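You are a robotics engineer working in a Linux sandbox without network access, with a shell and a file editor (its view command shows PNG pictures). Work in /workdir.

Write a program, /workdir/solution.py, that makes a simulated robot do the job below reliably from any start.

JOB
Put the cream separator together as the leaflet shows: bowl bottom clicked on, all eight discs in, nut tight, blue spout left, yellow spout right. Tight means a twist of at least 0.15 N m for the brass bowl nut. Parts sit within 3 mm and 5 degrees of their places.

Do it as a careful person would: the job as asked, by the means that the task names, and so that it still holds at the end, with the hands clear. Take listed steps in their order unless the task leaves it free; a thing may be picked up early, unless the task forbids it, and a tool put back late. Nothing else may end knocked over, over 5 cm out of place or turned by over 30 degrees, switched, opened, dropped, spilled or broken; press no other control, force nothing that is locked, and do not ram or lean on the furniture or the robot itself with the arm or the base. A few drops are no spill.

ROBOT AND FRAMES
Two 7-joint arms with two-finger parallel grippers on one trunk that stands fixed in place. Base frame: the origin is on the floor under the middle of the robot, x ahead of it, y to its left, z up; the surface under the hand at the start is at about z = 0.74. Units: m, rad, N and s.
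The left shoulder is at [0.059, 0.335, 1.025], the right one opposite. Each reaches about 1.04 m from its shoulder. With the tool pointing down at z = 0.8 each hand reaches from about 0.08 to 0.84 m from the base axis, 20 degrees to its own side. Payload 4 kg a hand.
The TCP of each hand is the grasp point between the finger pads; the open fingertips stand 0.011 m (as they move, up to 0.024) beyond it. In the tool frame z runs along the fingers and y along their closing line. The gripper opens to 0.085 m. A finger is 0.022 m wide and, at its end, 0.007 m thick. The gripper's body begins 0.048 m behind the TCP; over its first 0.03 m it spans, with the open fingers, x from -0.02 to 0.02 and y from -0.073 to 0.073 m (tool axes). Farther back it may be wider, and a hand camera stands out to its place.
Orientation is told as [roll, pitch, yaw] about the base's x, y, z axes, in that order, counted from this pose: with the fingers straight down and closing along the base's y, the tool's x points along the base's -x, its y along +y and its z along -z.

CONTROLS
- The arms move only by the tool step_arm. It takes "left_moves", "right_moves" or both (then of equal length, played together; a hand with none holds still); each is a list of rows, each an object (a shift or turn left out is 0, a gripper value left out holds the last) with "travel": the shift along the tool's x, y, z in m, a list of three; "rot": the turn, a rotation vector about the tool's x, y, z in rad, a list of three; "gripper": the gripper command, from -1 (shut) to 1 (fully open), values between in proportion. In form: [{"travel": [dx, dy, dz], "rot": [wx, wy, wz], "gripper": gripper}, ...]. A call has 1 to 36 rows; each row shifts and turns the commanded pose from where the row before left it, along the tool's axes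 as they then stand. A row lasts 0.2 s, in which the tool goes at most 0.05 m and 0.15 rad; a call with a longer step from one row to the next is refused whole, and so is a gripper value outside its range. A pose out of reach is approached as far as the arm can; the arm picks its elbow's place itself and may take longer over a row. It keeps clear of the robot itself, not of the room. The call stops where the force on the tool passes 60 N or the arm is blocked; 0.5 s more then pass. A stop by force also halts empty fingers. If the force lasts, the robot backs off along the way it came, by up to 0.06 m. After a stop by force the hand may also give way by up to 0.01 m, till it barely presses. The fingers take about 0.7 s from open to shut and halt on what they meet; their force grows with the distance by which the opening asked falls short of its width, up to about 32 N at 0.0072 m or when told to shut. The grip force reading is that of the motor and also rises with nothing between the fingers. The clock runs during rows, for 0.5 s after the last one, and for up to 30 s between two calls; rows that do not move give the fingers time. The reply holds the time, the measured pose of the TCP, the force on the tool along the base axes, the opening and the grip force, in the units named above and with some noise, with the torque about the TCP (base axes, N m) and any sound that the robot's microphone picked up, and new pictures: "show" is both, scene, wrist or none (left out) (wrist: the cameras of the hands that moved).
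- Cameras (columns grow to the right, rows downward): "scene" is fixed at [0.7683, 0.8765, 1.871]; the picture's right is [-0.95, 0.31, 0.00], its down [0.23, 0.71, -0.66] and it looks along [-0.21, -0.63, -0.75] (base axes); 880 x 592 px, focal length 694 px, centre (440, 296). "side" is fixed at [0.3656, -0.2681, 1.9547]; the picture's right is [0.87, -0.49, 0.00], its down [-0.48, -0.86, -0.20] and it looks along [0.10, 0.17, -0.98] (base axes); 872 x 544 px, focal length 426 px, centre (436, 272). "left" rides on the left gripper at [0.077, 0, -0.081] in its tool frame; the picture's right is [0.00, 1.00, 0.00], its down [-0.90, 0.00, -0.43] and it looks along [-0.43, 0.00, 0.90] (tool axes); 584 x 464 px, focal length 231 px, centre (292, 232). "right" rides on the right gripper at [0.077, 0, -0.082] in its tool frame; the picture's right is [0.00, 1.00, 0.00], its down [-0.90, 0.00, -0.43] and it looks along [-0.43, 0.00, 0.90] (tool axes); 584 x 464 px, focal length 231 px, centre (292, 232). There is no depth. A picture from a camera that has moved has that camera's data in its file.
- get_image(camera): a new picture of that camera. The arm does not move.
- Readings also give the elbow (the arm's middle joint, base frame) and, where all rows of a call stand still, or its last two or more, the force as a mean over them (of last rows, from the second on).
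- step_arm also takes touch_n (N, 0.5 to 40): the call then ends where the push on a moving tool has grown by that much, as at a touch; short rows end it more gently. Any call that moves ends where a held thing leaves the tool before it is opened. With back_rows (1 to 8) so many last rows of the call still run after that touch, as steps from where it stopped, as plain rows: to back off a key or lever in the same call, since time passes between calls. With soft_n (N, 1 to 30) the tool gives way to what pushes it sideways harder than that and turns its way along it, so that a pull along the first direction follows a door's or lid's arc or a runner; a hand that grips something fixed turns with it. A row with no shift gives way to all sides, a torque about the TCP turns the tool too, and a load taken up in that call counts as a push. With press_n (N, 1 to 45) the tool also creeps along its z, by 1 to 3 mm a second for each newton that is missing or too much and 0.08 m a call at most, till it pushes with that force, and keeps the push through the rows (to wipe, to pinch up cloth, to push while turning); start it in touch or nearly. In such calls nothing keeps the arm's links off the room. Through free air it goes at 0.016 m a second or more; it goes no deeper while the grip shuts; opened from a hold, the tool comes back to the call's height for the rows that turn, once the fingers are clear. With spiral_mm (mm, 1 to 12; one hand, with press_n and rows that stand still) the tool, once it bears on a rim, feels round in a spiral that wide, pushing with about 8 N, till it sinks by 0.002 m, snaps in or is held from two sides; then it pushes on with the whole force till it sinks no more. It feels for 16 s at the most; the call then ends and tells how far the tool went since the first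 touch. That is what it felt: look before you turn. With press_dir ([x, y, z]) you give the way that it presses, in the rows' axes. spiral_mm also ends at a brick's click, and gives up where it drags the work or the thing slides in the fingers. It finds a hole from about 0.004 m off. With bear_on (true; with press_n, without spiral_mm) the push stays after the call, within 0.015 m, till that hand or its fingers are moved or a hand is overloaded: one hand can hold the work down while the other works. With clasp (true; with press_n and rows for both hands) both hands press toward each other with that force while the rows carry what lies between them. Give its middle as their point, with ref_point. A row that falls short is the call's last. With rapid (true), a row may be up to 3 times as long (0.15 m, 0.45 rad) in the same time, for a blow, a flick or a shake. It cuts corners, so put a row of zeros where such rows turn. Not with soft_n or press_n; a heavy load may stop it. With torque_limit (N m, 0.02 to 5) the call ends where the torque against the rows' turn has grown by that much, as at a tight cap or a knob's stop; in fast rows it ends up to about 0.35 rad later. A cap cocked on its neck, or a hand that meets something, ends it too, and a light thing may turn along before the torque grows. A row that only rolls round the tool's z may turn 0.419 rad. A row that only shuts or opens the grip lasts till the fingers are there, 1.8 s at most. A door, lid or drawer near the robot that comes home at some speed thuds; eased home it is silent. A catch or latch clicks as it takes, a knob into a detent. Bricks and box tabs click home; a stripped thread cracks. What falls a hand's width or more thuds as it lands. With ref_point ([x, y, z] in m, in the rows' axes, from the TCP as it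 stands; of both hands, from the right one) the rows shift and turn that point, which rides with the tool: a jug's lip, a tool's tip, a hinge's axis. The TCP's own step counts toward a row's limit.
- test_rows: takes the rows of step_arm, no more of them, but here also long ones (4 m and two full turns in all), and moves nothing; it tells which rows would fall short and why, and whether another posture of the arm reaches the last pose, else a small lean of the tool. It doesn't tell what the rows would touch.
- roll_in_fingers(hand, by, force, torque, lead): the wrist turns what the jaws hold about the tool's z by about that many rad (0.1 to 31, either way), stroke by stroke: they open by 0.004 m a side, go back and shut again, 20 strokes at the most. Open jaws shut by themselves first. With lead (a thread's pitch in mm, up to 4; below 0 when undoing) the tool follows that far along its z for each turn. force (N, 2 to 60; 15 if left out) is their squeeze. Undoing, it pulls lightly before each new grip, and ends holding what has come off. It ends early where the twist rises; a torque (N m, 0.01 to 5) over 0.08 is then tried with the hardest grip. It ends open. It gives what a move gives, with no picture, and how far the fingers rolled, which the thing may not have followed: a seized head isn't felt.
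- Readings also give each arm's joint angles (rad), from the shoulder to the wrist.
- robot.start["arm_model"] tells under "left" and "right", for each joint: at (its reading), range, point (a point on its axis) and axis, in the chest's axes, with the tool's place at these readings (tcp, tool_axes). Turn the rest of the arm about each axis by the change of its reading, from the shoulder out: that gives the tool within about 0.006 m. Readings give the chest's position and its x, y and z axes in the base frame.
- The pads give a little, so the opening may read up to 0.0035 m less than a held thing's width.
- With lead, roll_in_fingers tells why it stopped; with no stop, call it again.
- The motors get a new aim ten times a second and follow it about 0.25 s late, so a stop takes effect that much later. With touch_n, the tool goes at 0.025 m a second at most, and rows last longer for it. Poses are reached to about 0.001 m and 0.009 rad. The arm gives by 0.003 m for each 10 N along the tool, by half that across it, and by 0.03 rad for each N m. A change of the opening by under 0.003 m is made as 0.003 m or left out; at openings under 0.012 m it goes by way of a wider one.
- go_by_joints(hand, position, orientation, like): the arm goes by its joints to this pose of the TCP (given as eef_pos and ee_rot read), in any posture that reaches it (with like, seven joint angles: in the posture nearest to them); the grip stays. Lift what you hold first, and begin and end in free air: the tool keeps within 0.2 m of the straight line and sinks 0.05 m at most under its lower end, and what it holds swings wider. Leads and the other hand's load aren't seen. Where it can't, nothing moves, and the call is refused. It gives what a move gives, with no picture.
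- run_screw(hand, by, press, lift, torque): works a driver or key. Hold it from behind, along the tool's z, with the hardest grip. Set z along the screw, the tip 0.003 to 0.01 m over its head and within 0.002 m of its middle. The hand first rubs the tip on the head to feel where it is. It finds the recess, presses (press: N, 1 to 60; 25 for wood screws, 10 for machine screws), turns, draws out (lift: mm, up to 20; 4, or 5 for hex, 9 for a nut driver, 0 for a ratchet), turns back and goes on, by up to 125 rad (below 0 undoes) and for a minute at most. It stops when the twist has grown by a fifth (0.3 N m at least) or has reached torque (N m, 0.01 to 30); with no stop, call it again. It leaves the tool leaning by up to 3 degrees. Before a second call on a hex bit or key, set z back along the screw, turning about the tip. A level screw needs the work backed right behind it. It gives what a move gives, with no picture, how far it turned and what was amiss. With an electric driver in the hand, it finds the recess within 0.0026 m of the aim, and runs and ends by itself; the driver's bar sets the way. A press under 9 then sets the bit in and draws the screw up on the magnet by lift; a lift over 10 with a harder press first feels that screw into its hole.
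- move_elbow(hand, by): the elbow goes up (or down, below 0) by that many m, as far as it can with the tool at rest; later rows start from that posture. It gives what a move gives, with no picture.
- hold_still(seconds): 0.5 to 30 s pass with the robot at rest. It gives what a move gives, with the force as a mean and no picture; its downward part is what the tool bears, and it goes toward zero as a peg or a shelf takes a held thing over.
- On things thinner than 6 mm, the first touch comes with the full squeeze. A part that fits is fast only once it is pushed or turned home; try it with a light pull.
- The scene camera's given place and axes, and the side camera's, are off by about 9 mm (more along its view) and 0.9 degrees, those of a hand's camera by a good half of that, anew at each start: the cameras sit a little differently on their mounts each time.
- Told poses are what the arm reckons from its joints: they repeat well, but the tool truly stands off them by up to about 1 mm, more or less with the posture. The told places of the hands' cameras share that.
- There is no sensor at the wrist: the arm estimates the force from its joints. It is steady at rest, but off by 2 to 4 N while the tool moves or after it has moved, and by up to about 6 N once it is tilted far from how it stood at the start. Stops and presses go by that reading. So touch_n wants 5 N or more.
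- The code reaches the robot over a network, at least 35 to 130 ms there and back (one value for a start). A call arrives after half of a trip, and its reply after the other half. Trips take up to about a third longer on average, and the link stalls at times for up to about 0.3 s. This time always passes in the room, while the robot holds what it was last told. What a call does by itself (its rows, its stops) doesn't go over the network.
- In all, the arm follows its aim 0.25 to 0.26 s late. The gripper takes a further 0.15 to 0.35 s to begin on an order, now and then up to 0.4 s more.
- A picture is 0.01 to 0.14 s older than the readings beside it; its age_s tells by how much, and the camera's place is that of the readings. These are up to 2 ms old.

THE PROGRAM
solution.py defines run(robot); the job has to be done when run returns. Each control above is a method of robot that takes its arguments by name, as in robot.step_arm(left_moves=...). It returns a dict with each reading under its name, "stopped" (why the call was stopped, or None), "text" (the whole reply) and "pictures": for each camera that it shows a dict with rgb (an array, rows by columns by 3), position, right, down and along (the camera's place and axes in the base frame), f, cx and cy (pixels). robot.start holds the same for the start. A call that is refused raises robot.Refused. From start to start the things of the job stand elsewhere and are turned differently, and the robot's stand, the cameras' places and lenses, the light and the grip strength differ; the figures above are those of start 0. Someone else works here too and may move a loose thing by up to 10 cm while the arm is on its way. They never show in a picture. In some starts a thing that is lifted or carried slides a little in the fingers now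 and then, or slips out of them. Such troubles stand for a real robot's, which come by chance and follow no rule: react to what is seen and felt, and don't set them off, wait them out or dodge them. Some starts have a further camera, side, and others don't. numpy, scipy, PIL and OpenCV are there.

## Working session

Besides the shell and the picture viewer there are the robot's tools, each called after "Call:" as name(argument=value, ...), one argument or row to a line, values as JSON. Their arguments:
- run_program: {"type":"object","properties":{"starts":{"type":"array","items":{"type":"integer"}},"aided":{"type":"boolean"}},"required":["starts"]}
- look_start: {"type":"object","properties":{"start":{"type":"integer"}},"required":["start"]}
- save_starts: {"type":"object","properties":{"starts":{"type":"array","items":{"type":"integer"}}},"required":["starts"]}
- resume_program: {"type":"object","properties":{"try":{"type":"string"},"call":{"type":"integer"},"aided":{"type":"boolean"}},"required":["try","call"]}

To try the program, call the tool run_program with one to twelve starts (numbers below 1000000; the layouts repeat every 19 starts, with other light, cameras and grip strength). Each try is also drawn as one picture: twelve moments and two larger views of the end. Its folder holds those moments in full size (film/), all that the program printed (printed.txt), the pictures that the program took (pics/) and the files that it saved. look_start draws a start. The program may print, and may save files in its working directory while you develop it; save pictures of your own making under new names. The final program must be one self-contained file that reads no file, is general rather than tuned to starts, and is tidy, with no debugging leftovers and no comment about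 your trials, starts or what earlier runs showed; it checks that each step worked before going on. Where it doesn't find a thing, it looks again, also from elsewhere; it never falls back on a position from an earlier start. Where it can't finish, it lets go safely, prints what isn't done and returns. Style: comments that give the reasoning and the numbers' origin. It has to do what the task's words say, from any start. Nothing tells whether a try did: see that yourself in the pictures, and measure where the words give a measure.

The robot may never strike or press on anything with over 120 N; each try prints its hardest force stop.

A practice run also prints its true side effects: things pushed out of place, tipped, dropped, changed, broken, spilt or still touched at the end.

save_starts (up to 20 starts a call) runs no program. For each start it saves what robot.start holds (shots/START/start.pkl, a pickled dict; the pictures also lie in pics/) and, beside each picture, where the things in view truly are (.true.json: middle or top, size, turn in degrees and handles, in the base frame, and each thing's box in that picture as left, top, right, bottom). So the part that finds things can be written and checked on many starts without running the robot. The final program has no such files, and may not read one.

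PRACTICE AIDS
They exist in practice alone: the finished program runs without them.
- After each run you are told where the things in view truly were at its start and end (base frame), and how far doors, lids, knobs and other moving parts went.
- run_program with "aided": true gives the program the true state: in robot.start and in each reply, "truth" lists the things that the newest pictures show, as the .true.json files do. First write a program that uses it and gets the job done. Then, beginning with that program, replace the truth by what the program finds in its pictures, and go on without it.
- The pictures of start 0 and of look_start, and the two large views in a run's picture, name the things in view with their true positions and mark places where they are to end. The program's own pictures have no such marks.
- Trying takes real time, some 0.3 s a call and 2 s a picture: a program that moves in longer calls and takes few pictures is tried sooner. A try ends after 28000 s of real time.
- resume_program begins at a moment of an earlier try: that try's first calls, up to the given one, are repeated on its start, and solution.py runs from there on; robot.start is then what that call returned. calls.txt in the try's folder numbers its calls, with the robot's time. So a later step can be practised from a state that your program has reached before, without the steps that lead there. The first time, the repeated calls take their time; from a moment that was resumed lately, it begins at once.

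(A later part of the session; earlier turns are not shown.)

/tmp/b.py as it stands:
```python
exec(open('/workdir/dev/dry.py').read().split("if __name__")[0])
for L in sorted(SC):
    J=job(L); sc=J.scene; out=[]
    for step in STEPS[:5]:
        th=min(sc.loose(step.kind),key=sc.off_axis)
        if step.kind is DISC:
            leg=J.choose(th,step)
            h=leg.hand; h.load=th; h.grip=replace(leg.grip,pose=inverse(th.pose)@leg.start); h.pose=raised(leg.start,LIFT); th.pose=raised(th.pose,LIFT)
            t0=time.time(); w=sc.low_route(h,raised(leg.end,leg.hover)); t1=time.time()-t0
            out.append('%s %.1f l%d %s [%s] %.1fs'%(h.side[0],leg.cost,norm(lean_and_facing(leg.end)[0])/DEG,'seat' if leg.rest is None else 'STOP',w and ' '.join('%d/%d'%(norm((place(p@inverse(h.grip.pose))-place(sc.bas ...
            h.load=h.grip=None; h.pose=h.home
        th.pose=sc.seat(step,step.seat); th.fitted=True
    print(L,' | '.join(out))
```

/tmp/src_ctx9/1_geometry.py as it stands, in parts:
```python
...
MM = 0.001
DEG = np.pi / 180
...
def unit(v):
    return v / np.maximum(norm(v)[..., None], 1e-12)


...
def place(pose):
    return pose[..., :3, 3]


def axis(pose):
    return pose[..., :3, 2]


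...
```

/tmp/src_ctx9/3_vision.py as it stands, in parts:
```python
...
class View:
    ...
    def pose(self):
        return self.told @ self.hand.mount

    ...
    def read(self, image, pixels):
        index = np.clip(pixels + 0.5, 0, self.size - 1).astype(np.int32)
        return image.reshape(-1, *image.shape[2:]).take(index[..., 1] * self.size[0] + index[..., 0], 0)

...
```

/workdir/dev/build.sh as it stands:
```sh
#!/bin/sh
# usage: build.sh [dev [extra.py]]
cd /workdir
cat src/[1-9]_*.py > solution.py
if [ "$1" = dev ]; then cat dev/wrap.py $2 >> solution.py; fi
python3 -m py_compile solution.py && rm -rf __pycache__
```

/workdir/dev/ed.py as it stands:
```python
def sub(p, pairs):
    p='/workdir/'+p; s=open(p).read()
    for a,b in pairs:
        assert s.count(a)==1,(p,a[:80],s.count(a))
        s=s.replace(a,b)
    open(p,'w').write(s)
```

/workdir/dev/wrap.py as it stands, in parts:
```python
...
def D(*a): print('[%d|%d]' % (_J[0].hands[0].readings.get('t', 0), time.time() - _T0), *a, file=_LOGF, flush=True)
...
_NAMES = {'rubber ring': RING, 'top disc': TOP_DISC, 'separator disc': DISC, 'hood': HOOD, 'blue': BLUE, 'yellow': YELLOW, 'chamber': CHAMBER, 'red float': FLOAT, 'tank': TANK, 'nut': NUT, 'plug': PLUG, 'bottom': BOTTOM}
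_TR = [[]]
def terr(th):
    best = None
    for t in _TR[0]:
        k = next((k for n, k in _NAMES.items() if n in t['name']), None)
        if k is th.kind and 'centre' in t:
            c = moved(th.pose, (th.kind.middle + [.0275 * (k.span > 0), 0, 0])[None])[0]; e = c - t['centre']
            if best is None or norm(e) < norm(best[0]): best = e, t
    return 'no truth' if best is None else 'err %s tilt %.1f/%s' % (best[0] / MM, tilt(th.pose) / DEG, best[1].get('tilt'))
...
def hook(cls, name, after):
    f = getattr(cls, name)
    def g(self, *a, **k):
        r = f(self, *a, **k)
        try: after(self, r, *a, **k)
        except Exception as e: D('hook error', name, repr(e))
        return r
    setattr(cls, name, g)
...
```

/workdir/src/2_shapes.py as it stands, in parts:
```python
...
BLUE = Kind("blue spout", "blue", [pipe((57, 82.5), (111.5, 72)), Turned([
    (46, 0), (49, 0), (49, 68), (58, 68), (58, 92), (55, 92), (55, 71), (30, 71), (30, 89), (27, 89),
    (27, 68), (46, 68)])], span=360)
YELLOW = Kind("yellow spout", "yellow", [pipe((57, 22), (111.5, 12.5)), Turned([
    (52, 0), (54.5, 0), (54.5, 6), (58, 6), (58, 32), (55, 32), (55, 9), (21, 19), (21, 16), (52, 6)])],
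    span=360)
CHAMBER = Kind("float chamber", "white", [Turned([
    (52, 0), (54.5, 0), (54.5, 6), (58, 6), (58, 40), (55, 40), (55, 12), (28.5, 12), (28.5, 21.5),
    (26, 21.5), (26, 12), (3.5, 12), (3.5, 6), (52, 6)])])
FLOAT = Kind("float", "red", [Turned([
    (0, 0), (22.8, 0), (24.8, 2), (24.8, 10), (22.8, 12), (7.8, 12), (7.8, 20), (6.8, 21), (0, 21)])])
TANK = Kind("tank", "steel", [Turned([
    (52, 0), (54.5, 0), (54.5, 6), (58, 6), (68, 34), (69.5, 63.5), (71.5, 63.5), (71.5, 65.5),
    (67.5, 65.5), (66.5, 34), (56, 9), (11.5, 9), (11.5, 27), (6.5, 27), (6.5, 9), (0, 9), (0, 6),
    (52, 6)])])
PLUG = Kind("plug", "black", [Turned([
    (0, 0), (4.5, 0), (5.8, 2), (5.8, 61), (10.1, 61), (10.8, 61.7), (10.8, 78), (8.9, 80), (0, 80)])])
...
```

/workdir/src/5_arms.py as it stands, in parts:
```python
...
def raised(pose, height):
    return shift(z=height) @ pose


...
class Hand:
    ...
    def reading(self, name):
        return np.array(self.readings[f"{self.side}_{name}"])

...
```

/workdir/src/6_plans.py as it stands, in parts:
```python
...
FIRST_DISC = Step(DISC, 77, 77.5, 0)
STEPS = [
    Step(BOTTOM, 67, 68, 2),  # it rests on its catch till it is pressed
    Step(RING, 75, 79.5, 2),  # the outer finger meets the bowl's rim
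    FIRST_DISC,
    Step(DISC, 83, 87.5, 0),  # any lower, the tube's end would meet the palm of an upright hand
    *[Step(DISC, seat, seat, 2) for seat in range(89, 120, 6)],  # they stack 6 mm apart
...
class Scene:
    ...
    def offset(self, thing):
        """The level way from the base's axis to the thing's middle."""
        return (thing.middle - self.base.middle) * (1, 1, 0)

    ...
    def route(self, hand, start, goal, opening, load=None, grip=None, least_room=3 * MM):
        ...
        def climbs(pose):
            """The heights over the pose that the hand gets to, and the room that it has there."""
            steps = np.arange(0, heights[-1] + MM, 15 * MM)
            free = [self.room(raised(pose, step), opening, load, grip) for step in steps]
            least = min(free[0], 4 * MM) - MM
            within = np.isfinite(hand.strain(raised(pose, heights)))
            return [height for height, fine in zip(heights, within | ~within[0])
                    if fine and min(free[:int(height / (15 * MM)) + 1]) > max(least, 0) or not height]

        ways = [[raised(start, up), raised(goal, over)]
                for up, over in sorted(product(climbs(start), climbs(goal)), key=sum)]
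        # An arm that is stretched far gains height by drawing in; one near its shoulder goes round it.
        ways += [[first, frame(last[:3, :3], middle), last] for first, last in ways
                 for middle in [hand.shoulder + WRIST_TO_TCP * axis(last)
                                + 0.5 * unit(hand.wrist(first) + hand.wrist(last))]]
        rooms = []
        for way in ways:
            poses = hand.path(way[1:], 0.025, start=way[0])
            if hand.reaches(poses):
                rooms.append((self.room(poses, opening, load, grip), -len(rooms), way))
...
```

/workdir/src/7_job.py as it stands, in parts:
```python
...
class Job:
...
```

```bash
cd /workdir; python3 - <<'E'
exec(open('dev/ed.py').read())
sub('src/6_plans.py',[("""        ways = [[raised(start, up), raised(goal, over)]
                for up, over in sorted(product(climbs(start), climbs(goal)), key=sum)]
""","""        ways = [[raised(start, up), raised(goal, over)] for up, over in product(climbs(start), climbs(goal))]
        ways.sort(key=lambda way: 4 * max(pose[2, 3] for pose in way) + sum(pose[2, 3] for pose in way))
""")])
E
python3 /tmp/b.py; timeout 560 python3 dev/dry.py
```

```text
0 l 0.9 l33 seat [132/34 116/35 116/185 0/188] 0.5s | r 0.2 l0 seat [210/34 116/35 116/185 0/188] 0.5s | r 0.2 l0 seat [252/34 116/35 116/185 0/188] 0.5s
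1 l 0.9 l33 seat [139/35 116/35 116/185 0/188] 0.4s | r 0.2 l0 seat [206/35 116/35 116/185 0/188] 0.4s | r 0.2 l0 seat [225/34 116/35 116/185 0/188] 0.4s
2 l 0.9 l32 seat [146/35 116/35 116/185 0/188] 0.4s | r 0.3 l0 seat [221/35 116/35 116/185 0/188] 0.4s | r 0.5 l9 seat [247/35 116/35 116/185 0/188] 0.4s
3 l 0.9 l32 seat [141/35 116/35 116/185 0/188] 0.4s | l 0.5 l8 seat [207/35 116/35 116/185 0/188] 0.5s | l 0.5 l0 seat [232/34 116/35 116/185 0/188] 0.4s
4 r 0.9 l32 seat [132/35 115/34 115/184 0/188] 0.4s | l 0.2 l0 seat [212/34 116/34 116/184 0/188] 0.6s | l 0.2 l0 seat [231/34 116/34 116/184 0/188] 0.5s
5 l 0.9 l33 seat [151/34 116/34 116/184 0/188] 0.4s | r 0.2 l0 seat [244/35 244/110 116/109 116/34 116/184 0/188] 0.8s | r 0.2 l0 seat [251/34 116/34 116/184 0/188] 0.5s
6 r 1.0 l33 seat [147/34 116/34 116/184 0/188] 0.6s | l 0.2 l0 seat [230/35 116/34 116/184 0/188] 0.5s | r 0.4 l0 seat [263/34 116/34 116/184 0/188] 0.5s
7 r 0.9 l32 seat [145/35 116/35 116/185 0/188] 0.4s | l 0.2 l0 seat [208/35 116/35 116/185 0/188] 0.6s | l 0.2 l0 seat [234/35 116/35 116/185 0/188] 0.5s
8 r 0.9 l32 seat [141/35 116/35 116/185 0/188] 0.5s | r 0.2 l0 seat [210/35 116/35 116/185 0/188] 0.5s | r 0.2 l0 seat [239/35 116/35 116/185 0/188] 0.5s
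10 l 1.1 l33 seat [108/35 116/34 116/184 0/188] 0.7s | r 0.3 l0 seat [208/34 116/34 116/184 0/188] 0.5s | l 0.2 l0 seat [233/34 146/34 146/184 0/188] 0.6s
11 l 0.9 l32 seat [126/34 116/34 116/184 0/188] 0.4s | l 0.5 l0 seat [204/34 116/34 116/184 0/188] 0.4s | l 0.5 l0 seat [214/34 116/34 116/184 0/188] 0.5s
12 r 0.9 l32 seat [135/34 116/35 116/185 0/188] 0.4s | r 0.2 l0 seat [186/34 116/35 116/185 0/188] 0.4s | r 0.2 l0 seat [248/34 116/35 116/185 0/188] 0.4s
13 l 0.9 l33 seat [103/34 116/35 116/185 0/188] 0.5s | l 0.2 l0 seat [201/35 116/35 116/185 0/188] 0.6s | l 0.2 l0 seat [236/34 116/35 116/185 0/188] 0.5s
14 l 0.9 l33 seat [135/35 116/34 116/184 0/188] 0.4s | r 0.2 l0 seat [220/34 116/34 116/184 0/188] 0.4s | r 0.2 l0 seat [239/35 116/34 116/184 0/188] 0.4s
15 r 0.9 l32 seat [139/35 116/34 116/184 0/188] 0.4s | l 0.2 l0 seat [189/34 116/34 116/184 0/188] 0.6s | l 0.2 l0 seat [220/34 116/34 116/184 0/188] 0.5s
16 l 0.9 l33 seat [136/35 116/34 116/184 0/188] 0.6s | r 0.2 l0 seat [210/34 116/34 116/184 0/188] 0.5s | r 0.2 l0 seat [221/35 116/34 116/184 0/188] 0.5s
17 r 0.9 l33 seat [138/35 116/35 116/185 0/188] 0.4s | l 0.2 l0 seat [218/34 116/35 116/185 0/188] 0.5s | l 0.2 l0 seat [232/34 116/35 116/185 0/188] 0.5s
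18 l 0.9 l32 seat [145/35 116/35 116/185 0/188] 0.4s | l 0.5 l8 seat [230/35 116/35 116/185 0/188] 0.4s | l 0.5 l0 seat [234/35 116/35 116/185 0/188] 0.4s
0 ottom:l1.9 ring:l0.7 disc:l0.7 hood:r0.7 nut:r0.3 ASIDE float 1.3 (0.759,-0.121,0.780 f45 l15) spout:r0.0 spout:r0.0 amber:r0.3 float:r0.0 tank:r0.0 plug:r0.3 9s
1 ottom:r0.8 ring:r0.7 disc:r0.4 hood:l0.6 nut:r0.0 spout:r0.0 spout:r0.0 amber:r0.0 float:r0.0 tank:r0.0 plug:r1.1 10s
2 ottom:r4.9>109>r0.1 ring:l0.7 disc:l0.5 hood:l0.7 nut:l1.6>0>r0.0 spout:r0.1 spout:r0.0 amber:r0.6 float:r1.4 tank:r0.0 plug:r0.3 14s
3 ottom:l1.8 ring:l0.7 disc:l0.4 hood:l0.4 nut:l0.4 spout:l0.3 spout:r0.3 amber:r0.1 float:r1.1 tank:r0.6 plug:r0.9 10s
4 ottom:l0.0 ring:l0.7 disc:l0.0 hood:l0.1 nut:l0.0 spout:r0.1 spout:r0.0 amber:r0.0 float:r0.1 tank:r0.0 plug:l2.2 13s
5 ottom:r1.0 ring:l0.7 disc:l0.4 hood:l0.4 nut:r0.5 spout:r0.0 spout:r0.1 amber:r0.3 float:r0.5 tank:r0.0 plug:r0.3 9s
6 ottom:l0.0 ring:l0.7 disc:l0.0 hood:l0.0 nut:r0.0 spout:r0.5 spout:r0.2 amber:r0.0 float:r0.1 tank:r0.0 plug:r0.3 10s
7 ottom:r0.7 ring:l0.7 disc:l0.0 hood:l0.1 nut:l0.0 spout:l0.3 spout:r0.4 amber:r0.3 float:r2.8>0>r0.0 tank:r0.0 plug:r0.2 11s
8 ottom:l0.4 ring:r0.7 disc:l0.1 hood:l0.3 nut:l0.0 spout:r0.0 spout:r0.0 amber:r0.0 float:r0.0 tank:r0.0 plug:r1.0 11s
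10 ottom:l0.7 ring:l0.7 disc:l0.0 hood:l0.0 nut:l0.0 spout:l0.0 spout:r0.2 amber:r0.0 float:r0.3 tank:r0.0 plug:l1.7 12s
11 ottom:r1.2 ring:l0.7 disc:l0.4 hood:l0.4 nut:l0.3 spout:l0.2 spout:r0.4 amber:r0.1 float:r0.6 tank:r0.1 plug:l0.7 9s
12 ottom:l0.7 ring:l0.7 disc:l0.1 hood:l0.3 nut:r0.0 spout:r0.0 spout:r0.4 amber:r0.0 float:r0.1 tank:r0.0 plug:l2.6 12s
13 ottom:l1.5 ring:l0.7 disc:l0.0 hood:l0.5 nut:l0.0 spout:r0.0 spout:r0.0 amber:r0.0 float:r0.1 tank:r0.0 plug:r0.2 10s
14 ottom:r3.0>109>l0.0 ring:l0.7 disc:l0.7 hood:r0.6 nut:r0.0 spout:r0.0 spout:r0.3 amber:r0.4 float:r0.6 tank:r0.0 plug:r0.3 10s
15 ottom:r1.7 ring:l0.7 disc:l0.0 hood:l0.1 nut:l0.0 spout:l0.5 spout:r0.0 amber:r0.2 float:r0.0 tank:r0.0 plug:r3.1>0>r0.1 18s
16 ottom:l3.2 ring:l0.7 disc:l0.4 hood:r0.7 nut:r0.1 spout:r0.5 spout:r0.0 amber:r0.0 float:r0.0 tank:r0.1 plug:r2.2 13s
17 ottom:l0.0 ring:l0.7 disc:l0.0 hood:l0.0 nut:l0.0 spout:l0.0 spout:r0.1 amber:r0.2 float:r0.6 tank:r0.0 plug:r0.6 11s
18 ottom:l0.1 ring:l0.7 disc:l0.4 hood:l0.7 nut:l0.3 spout:l0.3 spout:r0.4 amber:r0.6 float:r0.3 tank:r0.1 plug:r1.4 9s
```

```bash
cd /workdir; cat >> dev/wrap.py <<'E'
def uppers():
    b = place(_J[0].scene.base.pose)[:2]; out = []
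    for t in _TR[0]:
        k = next((k for n, k in _NAMES.items() if n in t['name']), None)
        if k in (BLUE, YELLOW, CHAMBER, TANK, FLOAT, PLUG) and 'centre' in t:
            c = np.array(t['centre'][:2])
            if k.span: a = (t['yaw'] + 180 * (k is BLUE)) * DEG; c = c - .0275 * np.array([np.cos(a), np.sin(a)])
            out.append('%s %s%s' % (k.name[-5:] if not k.span else k.name[:4], (c - b) / MM, ' y%.0f' % t['yaw'] if k.span else ''))
    return ' '.join(sorted(out))
hook(Job, 'sight', lambda s, r, h, st: D('  SIGHT', st.kind.name[:4], 'turned %.1f' % (r[1] / DEG), s.scene.offset(r[0])[:2] / MM, 'v%d' % (len(_V) - 1), '|', uppers()))
hook(Job, 'turn_spout', lambda s, r, h, st: D('  turned', 'op %.1f' % (h.opening / MM), h.reading('wrist_force'), h.reading('moment') * 10))
_hanging = hanging
def hanging(d, *a):
    r = _hanging(d, *a); D('  HANG', r is not None and 'low side %d' % (np.arctan2(*axis(r.pose)[1::-1]) / DEG), terr(d)); return r
hook(Scene, 'low_route', lambda s, r, h, g: r is None and g[2, 3] > h.pose[2, 3] + .08 and D('  NOLOW'))
E
cat > dev/x28.py <<'E'

_check = Job.check; _FORCE = [2]
def check(s, th, st):
    seen, good = _check(s, th, st)
    if st is FIRST_DISC and good and _FORCE[0]:
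        _FORCE[0] -= 1; s.now.remedies = 0; s.now.bias = -0.7 * MM * unit(axis(seen.pose) * (1, 1, 0)); D('  forced retake'); return seen, False
    return seen, good
Job.check = check
_true_up = Job.true_up
def true_up(s):
    r = _true_up(s); steps = [st for st in STEPS if st.facing]
    for a, b in ((0, -8), (6, 0)):
        D('SPOIL', a, b); steps[0].facing += a; steps[1].facing += b; _true_up(s); steps[0].facing -= a; steps[1].facing -= b
        D('MEND'); r = _true_up(s)
    return r
Job.true_up = true_up
E
dev/build.sh dev dev/x28.py
```

```text
(no output)
```

Call:
run_program(
  starts=[79,80,81,82,85,86,87,88,91,94],
  aided=true,
)

```text
start 79: the program ran to its end; ended at 2084 s after 1287 calls; force stops 0; side effects: none; picture: runs/028_start79/film.png
truly, at the start (base frame, m): red rubber ring middle [0.681, 0.457, 0.748], turned -86.0 degrees; separator disc middle [0.454, 0.115, 0.753], turned -58.0 degrees; separator disc middle [0.454, 0.216, 0.753], turned 122.0 degrees; separator disc middle [0.446, 0.348, 0.753], turned -88.0 degrees; separator disc middle [0.441, 0.444, 0.753], turned -133.0 degrees; separator disc middle [0.566, 0.141, 0.753], turned -130.0 degrees; separator disc middle [0.562, 0.24, 0.753], turned -80.0 degrees; separator disc middle [0.565, 0.34, 0.753], turned -79.0 degrees; separator disc middle [0.553, 0.473, 0.753], turned -51.0 degrees; white top disc middle [0.773, 0.256, 0.758], turned -5.0 degrees; separator bowl hood middle [0.672, 0.273, 0.784], turned -66.0 degrees; blue skim spout middle [0.488, -0.188, 0.786], turned -80.0 degrees; yellow cream spout middle [0.567, -0.351, 0.756], turned 22.0 degrees; white float chamber middle [0.729, -0.17, 0.76], turned -171.0 degrees; red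 float middle [0.78, -0.006, 0.75], turned -122.0 degrees; steel milk tank middle [0.876, -0.356, 0.773], turned 166.0 degrees
truly, at the end (base frame, m): red rubber ring middle [0.638, 0.02, 0.818], turned -95.0 degrees; separator disc middle [0.638, 0.019, 0.831], turned -68.0 degrees; separator disc middle [0.637, 0.02, 0.843], turned 83.0 degrees; separator disc middle [0.638, 0.019, 0.855], turned -117.0 degrees; separator disc middle [0.638, 0.019, 0.873], turned -163.0 degrees; separator disc middle [0.638, 0.019, 0.861], turned 86.0 degrees; separator disc middle [0.638, 0.019, 0.837], turned -106.0 degrees; separator disc middle [0.637, 0.019, 0.849], turned -79.0 degrees; separator disc middle [0.638, 0.019, 0.867], turned -66.0 degrees; white top disc middle [0.637, 0.019, 0.884], turned -19.0 degrees; separator bowl hood middle [0.637, 0.02, 0.864], turned -96.0 degrees; blue skim spout middle [0.638, 0.047, 0.846], turned -92.0 degrees; yellow cream spout middle [0.639, -0.008, 0.902], turned -89.0 degrees; white float chamber middle [0.638, 0.02, 0.932], turned -171.0 degrees; red float middle [0.637, 0.02, 0.935], turned -136.0 degrees; steel milk tank middle [0.638, 0.019, 0.979], turned -148.0 degrees
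disc: stopped in row 5 (right hand): the held thing left the tool; the commanded pose is now the measured one
disc: the fingers shut to 16 mm, which isn't the disc
disc: the fingers shut to 18 mm, which isn't the disc
disc: the fingers shut to 16 mm, which isn't the disc
disc: the disc isn't seen to have reached its seat
disc: stopped in row 2 (left hand): the held thing left the tool; the commanded pose is now the measured one
disc: not where it was: plug
disc: the disc isn't seen to have reached its seat
spouts: the blue spout's pipe isn't seen
spouts: the blue spout's pipe isn't seen
spouts: the blue spout's pipe isn't seen
spouts: the blue spout's pipe isn't seen
spouts: the blue spout's pipe isn't seen
spouts: the blue spout's pipe isn't seen
spouts: the blue spout's pipe isn't seen
spouts: the blue spout's pipe isn't seen
spouts: the blue spout's pipe isn't seen
spouts: the blue spout's pipe isn't seen
spouts: the blue spout's pipe isn't seen
spouts: the blue spout's pipe isn't seen
spouts: the blue spout's pipe isn't seen
spouts: the blue spout's pipe isn't seen
spouts: the blue spout's pipe isn't seen
spouts: the blue spout's pipe isn't seen
spouts: the blue spout's pipe isn't seen
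spouts: the blue spout's pipe isn't seen
The separator is put together. The disc may not sit well. The spouts may not sit well.

start 80: the program ran to its end; ended at 1955 s after 1080 calls; force stops 0; side effects: none; picture: runs/028_start80/film.png
truly, at the start (base frame, m): red rubber ring middle [0.628, 0.366, 0.742], turned -131.0 degrees; separator disc middle [0.364, 0.092, 0.753], turned 4.0 degrees; separator disc middle [0.369, 0.202, 0.753], turned -92.0 degrees; separator disc middle [0.344, 0.291, 0.753], turned -93.0 degrees; separator disc middle [0.342, 0.398, 0.753], turned -89.0 degrees; separator disc middle [0.467, 0.081, 0.753], turned -138.0 degrees; separator disc middle [0.463, 0.189, 0.753], turned -95.0 degrees; separator disc middle [0.463, 0.294, 0.753], turned -95.0 degrees; separator disc middle [0.486, 0.431, 0.753], turned -88.0 degrees; white top disc middle [0.671, 0.202, 0.758], turned 163.0 degrees; separator bowl hood middle [0.561, 0.203, 0.784], turned 97.0 degrees; blue skim spout middle [0.415, -0.191, 0.786], turned -2.0 degrees; yellow cream spout middle [0.434, -0.477, 0.756], turned -158.0 degrees; white float chamber middle [0.729, -0.186, 0.76], turned -85.0 degrees; red float middle [0.592, -0.182, 0.75], turned -80.0 degrees; steel milk tank middle [0.623, -0.409, 0.773], turned 90.0 degrees
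truly, at the end (base frame, m): red rubber ring middle [0.538, -0.031, 0.818], turned -169.0 degrees; separator disc middle [0.538, -0.03, 0.836], turned 9.0 degrees; separator disc middle [0.538, -0.031, 0.848], turned -152.0 degrees; separator disc middle [0.538, -0.031, 0.859], turned -154.0 degrees; separator disc middle [0.537, -0.031, 0.871], turned -150.0 degrees; separator disc middle [0.538, -0.031, 0.83], turned -162.0 degrees; separator disc middle [0.538, -0.03, 0.842], turned -155.0 degrees; separator disc middle [0.538, -0.031, 0.853], turned -147.0 degrees; separator disc middle [0.538, -0.031, 0.865], turned -148.0 degrees; white top disc middle [0.538, -0.031, 0.882], turned 99.0 degrees; separator bowl hood middle [0.539, -0.03, 0.864], turned 67.0 degrees; blue skim spout middle [0.533, -0.004, 0.846], turned -80.0 degrees; yellow cream spout middle [0.539, -0.058, 0.902], turned -89.0 degrees; white float chamber middle [0.539, -0.03, 0.932], turned -85.0 degrees; red float middle [0.539, -0.03, 0.935], turned -65.0 degrees; steel milk tank middle [0.538, -0.029, 0.979], turned 90.0 degrees
disc: the disc isn't seen to have reached its seat
disc: the disc stays 5 mm too high
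disc: the disc stays 5 mm too high
disc: not where it was: disc
plug: not where it was: plug
plug: not where it was: plug
plug: not where it was: plug
plug: not where it was: plug
plug: not where it was: plug
plug: not where it was: plug
plug: not where it was: plug
plug: not where it was: plug
plug: not where it was: plug
plug: not where it was: plug
plug: not where it was: plug
plug: not where it was: plug
plug: not where it was: plug
plug: not where it was: plug
plug: not where it was: plug
Gave up: the plug couldn't be put in. Not done: plug

start 81: the program did not end by itself; ended at 3418 s after 1080 calls; force stops 1, the hardest at 60 N; side effects: none; picture: runs/028_start81/film.png
truly, at the start (base frame, m): red rubber ring middle [0.695, 0.303, 0.742], turned 74.0 degrees; separator disc middle [0.374, 0.039, 0.753], turned -92.0 degrees; separator disc middle [0.388, 0.128, 0.753], turned -85.0 degrees; separator disc middle [0.401, 0.242, 0.753], turned -92.0 degrees; separator disc middle [0.447, 0.421, 0.753], turned -126.0 degrees; separator disc middle [0.519, 0.054, 0.753], turned -14.0 degrees; separator disc middle [0.487, 0.149, 0.753], turned -89.0 degrees; separator disc middle [0.505, 0.231, 0.753], turned -90.0 degrees; separator disc middle [0.49, 0.319, 0.753], turned -59.0 degrees; white top disc middle [0.71, 0.122, 0.758], turned -41.0 degrees; separator bowl hood middle [0.593, 0.185, 0.784], turned -90.0 degrees; blue skim spout middle [0.427, -0.235, 0.786], turned -96.0 degrees; yellow cream spout middle [0.504, -0.533, 0.756], turned 95.0 degrees; white float chamber middle [0.811, -0.192, 0.76], turned -139.0 degrees; red float middle [0.631, -0.231, 0.75], turned -137.0 degrees; steel milk tank middle [0.694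, -0.466, 0.773], turned 38.0 degrees
truly, at the end (base frame, m): red rubber ring middle [0.587, -0.081, 0.819], turned -151.0 degrees; separator disc middle [0.588, -0.08, 0.837], turned 115.0 degrees; separator disc middle [0.587, -0.08, 0.849], turned 118.0 degrees; separator disc middle [0.587, -0.08, 0.861], turned 111.0 degrees; separator disc middle [0.588, -0.08, 0.873], turned 45.0 degrees; separator disc middle [0.587, -0.08, 0.831], turned 131.0 degrees; separator disc middle [0.588, -0.08, 0.843], turned 115.0 degrees; separator disc middle [0.587, -0.08, 0.855], turned 84.0 degrees; separator disc middle [0.587, -0.08, 0.867], turned 112.0 degrees; white top disc middle [0.588, -0.08, 0.884], turned 132.0 degrees; separator bowl hood middle [0.588, -0.079, 0.865], turned 83.0 degrees; blue skim spout middle [0.427, -0.235, 0.786], turned -96.0 degrees; yellow cream spout middle [0.504, -0.533, 0.756], turned 95.0 degrees; white float chamber middle [0.811, -0.192, 0.76], turned -139.0 degrees; red float middle [0.631, -0.231, 0.75], turned -137.0 degrees; steel milk tank middle [0.694, -0.466, 0.773], turned 38.0 degrees
rubber ring: not where it was: rubber ring
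disc: the fingers shut to 16 mm, which isn't the disc
disc: the fingers shut to 16 mm, which isn't the disc
disc: the fingers shut to 16 mm, which isn't the disc
disc: the fingers shut to 16 mm, which isn't the disc
disc: the fingers shut to 16 mm, which isn't the disc
disc: the fingers shut to 16 mm, which isn't the disc
disc: the fingers shut to 16 mm, which isn't the disc
disc: the fingers shut to 16 mm, which isn't the disc
disc: the fingers shut to 16 mm, which isn't the disc
disc: the disc stays 9 mm too high
nut: the nut didn't get tight: 
nut: the nut didn't get tight: 
nut: the nut didn't get tight: 
nut: the nut didn't get tight: 
nut: the nut didn't get tight:

start 82: the program ran to its end; ended at 2677 s after 1177 calls; force stops 0; side effects: none; picture: runs/028_start82/film.png
truly, at the start (base frame, m): red rubber ring middle [0.507, 0.478, 0.742], turned -77.0 degrees; separator disc middle [0.259, 0.1, 0.753], turned 23.0 degrees; separator disc middle [0.302, 0.19, 0.753], turned -87.0 degrees; separator disc middle [0.307, 0.293, 0.753], turned -96.0 degrees; separator disc middle [0.314, 0.424, 0.753], turned 82.0 degrees; separator disc middle [0.361, 0.046, 0.753], turned -90.0 degrees; separator disc middle [0.389, 0.178, 0.753], turned -113.0 degrees; separator disc middle [0.39, 0.289, 0.753], turned -90.0 degrees; separator disc middle [0.405, 0.374, 0.753], turned -90.0 degrees; white top disc middle [0.578, 0.236, 0.758], turned -86.0 degrees; separator bowl hood middle [0.493, 0.235, 0.784], turned -90.0 degrees; blue skim spout middle [0.364, -0.244, 0.786], turned 70.0 degrees; yellow cream spout middle [0.388, -0.501, 0.756], turned 76.0 degrees; white float chamber middle [0.613, -0.207, 0.76], turned 116.0 degrees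; red float middle [0.674, -0.051, 0.75], turned 120.0 degrees; steel milk tank middle [0.587, -0.447, 0.773], turned 57.0 degrees
truly, at the end (base frame, m): red rubber ring middle [0.488, -0.03, 0.817], turned 22.0 degrees; separator disc middle [0.488, -0.03, 0.842], turned 155.0 degrees; separator disc middle [0.488, -0.03, 0.848], turned 46.0 degrees; separator disc middle [0.488, -0.031, 0.859], turned 34.0 degrees; separator disc middle [0.488, -0.031, 0.871], turned 152.0 degrees; separator disc middle [0.487, -0.03, 0.83], turned 14.0 degrees; separator disc middle [0.488, -0.03, 0.836], turned -41.0 degrees; separator disc middle [0.488, -0.031, 0.853], turned -19.0 degrees; separator disc middle [0.488, -0.031, 0.865], turned -21.0 degrees; white top disc middle [0.488, -0.031, 0.882], turned -18.0 degrees; separator bowl hood middle [0.488, -0.03, 0.864], turned -21.0 degrees; blue skim spout middle [0.488, -0.004, 0.846], turned -90.0 degrees; yellow cream spout middle [0.488, -0.058, 0.902], turned -90.0 degrees; white float chamber middle [0.487, -0.032, 0.932], turned 129.0 degrees; steel milk tank middle [0.487, -0.033, 0.979], turned 54.0 degrees; black tap plug middle [0.487, -0.033, 0.995], turned -119.0 degrees
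disc: the disc has been moved
disc: the disc isn't seen to have reached its seat
disc: the disc stays 7 mm too high
disc: stopped in row 4 (right hand): the held thing left the tool; the commanded pose is now the measured one
nut: the nut didn't get tight: the grip shut on nothing
nut: the nut didn't get tight: 
nut: the nut didn't get tight: 
nut: the nut didn't get tight: the grip shut on nothing
The separator is put together.

start 85: the program ran to its end; ended at 1521 s after 958 calls; force stops 0; side effects: none; picture: runs/028_start85/film.png
truly, at the start (base frame, m): red rubber ring middle [0.692, 0.381, 0.742], turned 15.0 degrees; separator disc middle [0.474, 0.017, 0.753], turned 17.0 degrees; separator disc middle [0.409, 0.114, 0.753], turned -52.0 degrees; separator disc middle [0.401, 0.228, 0.753], turned -108.0 degrees; separator disc middle [0.413, 0.324, 0.753], turned -90.0 degrees; separator disc middle [0.599, 0.097, 0.753], turned -108.0 degrees; separator disc middle [0.501, 0.128, 0.753], turned -94.0 degrees; separator disc middle [0.494, 0.225, 0.753], turned -90.0 degrees; separator disc middle [0.496, 0.31, 0.753], turned -91.0 degrees; white top disc middle [0.717, 0.198, 0.758], turned -34.0 degrees; separator bowl hood middle [0.444, 0.417, 0.784], turned 18.0 degrees; blue skim spout middle [0.456, -0.255, 0.786], turned -84.0 degrees; yellow cream spout middle [0.488, -0.46, 0.756], turned 36.0 degrees; white float chamber middle [0.635, -0.265, 0.76], turned 7.0 degrees; red float middle [0.697, -0.15, 0.75], turned -14.0 degrees; steel milk tank middle [0.699, -0.538, 0.773], turned -167.0 degrees
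truly, at the end (base frame, m): red rubber ring middle [0.588, -0.08, 0.817], turned -32.0 degrees; separator disc middle [0.588, -0.08, 0.848], turned -53.0 degrees; separator disc middle [0.588, -0.08, 0.859], turned -113.0 degrees; separator disc middle [0.588, -0.08, 0.871], turned -75.0 degrees; separator disc middle [0.589, -0.08, 0.836], turned -105.0 degrees; separator disc middle [0.588, -0.08, 0.842], turned -94.0 degrees; separator disc middle [0.588, -0.08, 0.853], turned -94.0 degrees; separator disc middle [0.588, -0.08, 0.865], turned -136.0 degrees; white top disc middle [0.588, -0.08, 0.882], turned -93.0 degrees; separator bowl hood middle [0.589, -0.08, 0.864], turned -28.0 degrees; blue skim spout middle [0.588, -0.054, 0.846], turned -90.0 degrees; yellow cream spout middle [0.588, -0.108, 0.902], turned -90.0 degrees; white float chamber middle [0.587, -0.081, 0.932], turned 7.0 degrees; red float middle [0.588, -0.081, 0.935], turned 43.0 degrees; steel milk tank middle [0.586, -0.082, 0.979], turned -122.0 degrees; black tap plug middle [0.586, -0.082, 0.995], turned -83.0 degrees
disc: the fingers shut to 0 mm, which isn't the disc
disc: not where it was: disc
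spouts: the blue spout's pipe isn't seen
The separator is put together.

start 86: the program ran to its end; ended at 1795 s after 1149 calls; force stops 0; side effects: none; picture: runs/028_start86/film.png
truly, at the start (base frame, m): red rubber ring middle [0.539, 0.54, 0.742], turned 115.0 degrees; separator disc middle [0.293, 0.143, 0.753], turned 0.0 degrees; separator disc middle [0.287, 0.265, 0.753], turned -91.0 degrees; separator disc middle [0.318, 0.375, 0.753], turned -111.0 degrees; separator disc middle [0.31, 0.52, 0.753], turned -11.0 degrees; separator disc middle [0.399, 0.131, 0.753], turned 23.0 degrees; separator disc middle [0.405, 0.288, 0.753], turned -90.0 degrees; separator disc middle [0.411, 0.391, 0.753], turned -92.0 degrees; separator disc middle [0.41, 0.493, 0.753], turned -86.0 degrees; white top disc middle [0.605, 0.331, 0.758], turned 177.0 degrees; separator bowl hood middle [0.489, 0.304, 0.784], turned -87.0 degrees; blue skim spout middle [0.34, -0.114, 0.786], turned -86.0 degrees; yellow cream spout middle [0.39, -0.332, 0.756], turned 11.0 degrees; white float chamber middle [0.578, -0.144, 0.76], turned -108.0 degrees; red float middle [0.707, -0.025, 0.75], turned 149.0 degrees; steel milk tank middle [0.636, -0.348, 0.773], turned 92.0 degrees
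truly, at the end (base frame, m): red rubber ring middle [0.488, 0.07, 0.818], turned 64.0 degrees; separator disc middle [0.488, 0.07, 0.836], turned -1.0 degrees; separator disc middle [0.488, 0.07, 0.848], turned -91.0 degrees; separator disc middle [0.489, 0.07, 0.859], turned -170.0 degrees; separator disc middle [0.488, 0.07, 0.871], turned -39.0 degrees; separator disc middle [0.488, 0.07, 0.83], turned -18.0 degrees; separator disc middle [0.488, 0.07, 0.842], turned -150.0 degrees; separator disc middle [0.488, 0.07, 0.853], turned -112.0 degrees; separator disc middle [0.488, 0.07, 0.865], turned -101.0 degrees; white top disc middle [0.488, 0.07, 0.882], turned 29.0 degrees; separator bowl hood middle [0.488, 0.07, 0.864], turned -147.0 degrees; blue skim spout middle [0.488, 0.096, 0.846], turned -90.0 degrees; yellow cream spout middle [0.488, 0.042, 0.902], turned -90.0 degrees; white float chamber middle [0.487, 0.069, 0.932], turned -90.0 degrees; red float middle [0.487, 0.069, 0.935], turned -163.0 degrees; steel milk tank middle [0.485, 0.069, 0.979], turned 114.0 degrees
bowl bottom: the bowl bottom stays 6 mm too high
rubber ring: the rubber ring has turned in the fingers
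top disc: stopped in row 11 (left hand): the held thing left the tool; the commanded pose is now the measured one
float chamber: stopped in row 5 (right hand): the held thing left the tool; the commanded pose is now the measured one
The separator is put together.

start 87: the program ran to its end; ended at 1815 s after 1107 calls; force stops 1, the hardest at 60 N; side effects: none; picture: runs/028_start87/film.png
truly, at the start (base frame, m): red rubber ring middle [0.651, 0.507, 0.742], turned 108.0 degrees; separator disc middle [0.438, 0.099, 0.753], turned 47.0 degrees; separator disc middle [0.464, 0.19, 0.753], turned -92.0 degrees; separator disc middle [0.477, 0.286, 0.753], turned -2.0 degrees; separator disc middle [0.444, 0.542, 0.753], turned -174.0 degrees; separator disc middle [0.558, 0.118, 0.753], turned -34.0 degrees; separator disc middle [0.628, 0.225, 0.753], turned -97.0 degrees; separator disc middle [0.555, 0.331, 0.753], turned -90.0 degrees; separator disc middle [0.482, 0.435, 0.753], turned -128.0 degrees; white top disc middle [0.74, 0.327, 0.758], turned -165.0 degrees; separator bowl hood middle [0.775, 0.456, 0.784], turned -144.0 degrees; blue skim spout middle [0.483, -0.177, 0.786], turned -79.0 degrees; yellow cream spout middle [0.502, -0.464, 0.756], turned 24.0 degrees; white float chamber middle [0.67, -0.185, 0.76], turned -82.0 degrees; red float middle [0.809, -0.058, 0.75], turned -179.0 degrees; steel milk tank middle [0.709, -0.354, 0.773], turned -99.0 degrees
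truly, at the end (base frame, m): red rubber ring middle [0.638, 0.02, 0.818], turned 91.0 degrees; separator disc middle [0.638, 0.019, 0.842], turned 96.0 degrees; separator disc middle [0.638, 0.02, 0.848], turned -135.0 degrees; separator disc middle [0.638, 0.02, 0.853], turned -17.0 degrees; separator disc middle [0.638, 0.02, 0.871], turned 156.0 degrees; separator disc middle [0.638, 0.02, 0.83], turned -8.0 degrees; separator disc middle [0.638, 0.02, 0.836], turned -124.0 degrees; separator disc middle [0.638, 0.02, 0.859], turned -105.0 degrees; separator disc middle [0.638, 0.02, 0.865], turned -143.0 degrees; white top disc middle [0.638, 0.02, 0.882], turned -180.0 degrees; separator bowl hood middle [0.637, 0.02, 0.865], turned 171.0 degrees; blue skim spout middle [0.637, 0.046, 0.846], turned -90.0 degrees; yellow cream spout middle [0.637, -0.008, 0.902], turned -90.0 degrees; white float chamber middle [0.636, 0.018, 0.932], turned -89.0 degrees; red float middle [0.635, 0.019, 0.935], turned -173.0 degrees; steel milk tank middle [0.635, 0.018, 0.979], turned -16.0 degrees
float: the float isn't seen to have reached its seat
float: the float stays 9 mm too high
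float: the float stays 8 mm too high
float: the float stays 8 mm too high
spouts: the blue spout's pipe isn't seen
The separator is put together.

start 88: the program ran to its end; ended at 1604 s after 1052 calls; force stops 0; side effects: none; picture: runs/028_start88/film.png
truly, at the start (base frame, m): red rubber ring middle [0.667, 0.288, 0.742], turned 84.0 degrees; separator disc middle [0.384, 0.028, 0.753], turned -103.0 degrees; separator disc middle [0.338, 0.168, 0.753], turned -158.0 degrees; separator disc middle [0.332, 0.27, 0.753], turned -79.0 degrees; separator disc middle [0.362, 0.413, 0.753], turned 69.0 degrees; separator disc middle [0.474, 0.04, 0.753], turned -173.0 degrees; separator disc middle [0.436, 0.147, 0.753], turned -89.0 degrees; separator disc middle [0.449, 0.281, 0.753], turned -91.0 degrees; separator disc middle [0.573, 0.394, 0.753], turned 168.0 degrees; white top disc middle [0.648, 0.184, 0.758], turned -78.0 degrees; separator bowl hood middle [0.547, 0.188, 0.784], turned -85.0 degrees; blue skim spout middle [0.366, -0.251, 0.786], turned -36.0 degrees; yellow cream spout middle [0.415, -0.476, 0.756], turned 25.0 degrees; white float chamber middle [0.564, -0.258, 0.76], turned -16.0 degrees; red float middle [0.686, -0.088, 0.75], turned 76.0 degrees; steel milk tank middle [0.609, -0.522, 0.773], turned -91.0 degrees
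truly, at the end (base frame, m): red rubber ring middle [0.537, -0.08, 0.817], turned 42.0 degrees; separator disc middle [0.538, -0.08, 0.836], turned -114.0 degrees; separator disc middle [0.538, -0.08, 0.848], turned -159.0 degrees; separator disc middle [0.539, -0.08, 0.86], turned -78.0 degrees; separator disc middle [0.362, 0.413, 0.753], turned 69.0 degrees; separator disc middle [0.538, -0.08, 0.83], turned -69.0 degrees; separator disc middle [0.538, -0.08, 0.842], turned -89.0 degrees; separator disc middle [0.538, -0.079, 0.854], turned -136.0 degrees; separator disc middle [0.419, 0.196, 0.753], turned -117.0 degrees; white top disc middle [0.647, 0.179, 0.758], turned -79.0 degrees; separator bowl hood middle [0.547, 0.188, 0.784], turned -85.0 degrees; blue skim spout middle [0.366, -0.251, 0.786], turned -36.0 degrees; yellow cream spout middle [0.415, -0.476, 0.756], turned 25.0 degrees; white float chamber middle [0.564, -0.258, 0.76], turned -16.0 degrees; red float middle [0.686, -0.088, 0.75], turned 76.0 degrees; steel milk tank middle [0.609, -0.522, 0.773], turned -91.0 degrees
disc: stopped in row 5 (right hand): the held thing left the tool; the commanded pose is now the measured one
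disc: the fingers shut to 16 mm, which isn't the disc
disc: the fingers shut to 16 mm, which isn't the disc
disc: the disc has turned in the fingers
disc: the disc has been moved
disc: stopped in row 6 (left hand): the held thing left the tool; the commanded pose is now the measured one
Gave up: the disc couldn't be put in. Not done: disc, disc, top disc, hood, nut, blue spout, yellow spout, float chamber, float, tank, plug

start 91: the program ran to its end; ended at 1132 s after 686 calls; force stops 0; side effects: none; picture: runs/028_start91/film.png
truly, at the start (base frame, m): red rubber ring middle [0.633, 0.378, 0.742], turned -152.0 degrees; separator disc middle [0.36, 0.035, 0.753], turned 110.0 degrees; separator disc middle [0.355, 0.213, 0.753], turned -37.0 degrees; separator disc middle [0.364, 0.354, 0.753], turned 170.0 degrees; separator disc middle [0.455, 0.484, 0.753], turned 54.0 degrees; separator disc middle [0.456, 0.083, 0.753], turned -86.0 degrees; separator disc middle [0.456, 0.174, 0.753], turned -98.0 degrees; separator disc middle [0.449, 0.291, 0.753], turned -90.0 degrees; separator disc middle [0.448, 0.392, 0.753], turned -90.0 degrees; white top disc middle [0.667, 0.249, 0.758], turned -108.0 degrees; separator bowl hood middle [0.543, 0.235, 0.784], turned -90.0 degrees; blue skim spout middle [0.385, -0.203, 0.786], turned 87.0 degrees; yellow cream spout middle [0.404, -0.478, 0.756], turned -124.0 degrees; white float chamber middle [0.748, -0.093, 0.76], turned 148.0 degrees; red float middle [0.523, -0.208, 0.75], turned -115.0 degrees; steel milk tank middle [0.709, -0.329, 0.773], turned -17.0 degrees
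truly, at the end (base frame, m): red rubber ring middle [0.398, -0.088, 0.762], turned -4.0 degrees; separator disc middle [0.536, -0.035, 0.825], turned 114.0 degrees; separator disc middle [0.538, -0.035, 0.837], turned -34.0 degrees; separator disc middle [0.535, 0.113, 0.753], turned 100.0 degrees; separator disc middle [0.542, -0.03, 0.858], turned -5.0 degrees; separator disc middle [0.535, -0.033, 0.819], turned -66.0 degrees; separator disc middle [0.537, -0.036, 0.831], turned -161.0 degrees; separator disc middle [0.544, -0.015, 0.838], turned -142.0 degrees; separator disc middle [0.542, -0.028, 0.852], turned -149.0 degrees; white top disc middle [0.667, 0.249, 0.758], turned -108.0 degrees; separator bowl hood middle [0.543, 0.235, 0.784], turned -90.0 degrees; blue skim spout middle [0.381, -0.21, 0.786], turned 87.0 degrees; yellow cream spout middle [0.404, -0.478, 0.756], turned -124.0 degrees; white float chamber middle [0.748, -0.093, 0.76], turned 148.0 degrees; red float middle [0.523, -0.208, 0.75], turned -115.0 degrees; steel milk tank middle [0.709, -0.329, 0.773], turned -17.0 degrees
disc: stopped in row 4 (left hand): the held thing left the tool; the commanded pose is now the measured one
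disc: the disc isn't seen to have reached its seat
disc: stopped in row 17 (right hand): the held thing left the tool; the commanded pose is now the measured one
disc: the disc isn't seen in its seat
disc: stopped in row 13 (left hand): the held thing left the tool; the commanded pose is now the measured one
disc: no way is found to pick up the disc
Gave up: the disc couldn't be put in. Not done: disc, disc, top disc, hood, nut, blue spout, yellow spout, float chamber, float, tank, plug

start 94: the program did not end by itself; ended at 2966 s after 723 calls; force stops 0; side effects: none; picture: runs/028_start94/film.png
truly, at the start (base frame, m): red rubber ring middle [0.665, 0.502, 0.742], turned 60.0 degrees; separator disc middle [0.435, 0.138, 0.753], turned -39.0 degrees; separator disc middle [0.443, 0.249, 0.753], turned -95.0 degrees; separator disc middle [0.448, 0.331, 0.753], turned -94.0 degrees; separator disc middle [0.458, 0.425, 0.753], turned 130.0 degrees; separator disc middle [0.527, 0.115, 0.753], turned 91.0 degrees; separator disc middle [0.56, 0.237, 0.753], turned -95.0 degrees; separator disc middle [0.542, 0.322, 0.753], turned -102.0 degrees; separator disc middle [0.561, 0.428, 0.753], turned -92.0 degrees; white top disc middle [0.675, 0.31, 0.758], turned -71.0 degrees; separator bowl hood middle [0.775, 0.044, 0.784], turned -175.0 degrees; blue skim spout middle [0.488, -0.188, 0.786], turned -80.0 degrees; yellow cream spout middle [0.526, -0.381, 0.756], turned 32.0 degrees; white float chamber middle [0.86, -0.167, 0.76], turned -171.0 degrees; red float middle [0.699, -0.191, 0.75], turned 105.0 degrees; steel milk tank middle [0.78, -0.44, 0.773], turned 12.0 degrees
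truly, at the end (base frame, m): red rubber ring middle [0.638, 0.019, 0.819], turned -112.0 degrees; separator disc middle [0.637, 0.02, 0.843], turned 116.0 degrees; separator disc middle [0.637, 0.02, 0.849], turned 90.0 degrees; separator disc middle [0.638, 0.02, 0.861], turned 76.0 degrees; separator disc middle [0.638, 0.02, 0.873], turned -48.0 degrees; separator disc middle [0.637, 0.02, 0.831], turned -91.0 degrees; separator disc middle [0.637, 0.02, 0.837], turned 91.0 degrees; separator disc middle [0.638, 0.02, 0.855], turned 84.0 degrees; separator disc middle [0.638, 0.02, 0.867], turned 93.0 degrees; white top disc middle [0.638, 0.02, 0.884], turned 116.0 degrees; separator bowl hood middle [0.637, 0.019, 0.865], turned 12.0 degrees; blue skim spout middle [0.488, -0.188, 0.786], turned -80.0 degrees; yellow cream spout middle [0.526, -0.381, 0.756], turned 32.0 degrees; white float chamber middle [0.86, -0.167, 0.76], turned -171.0 degrees; red float middle [0.699, -0.191, 0.75], turned 105.0 degrees; steel milk tank middle [0.78, -0.44, 0.773], turned 12.0 degrees
rubber ring: stopped in row 4 (left hand): the held thing left the tool; the commanded pose is now the measured one
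disc: stopped in row 4 (left hand): the held thing left the tool; the commanded pose is now the measured one
nut: the nut didn't get tight: 
nut: the nut didn't get tight: 
nut: the nut didn't get tight: 
nut: the nut didn't get tight: 
nut: the nut didn't get tight:
```

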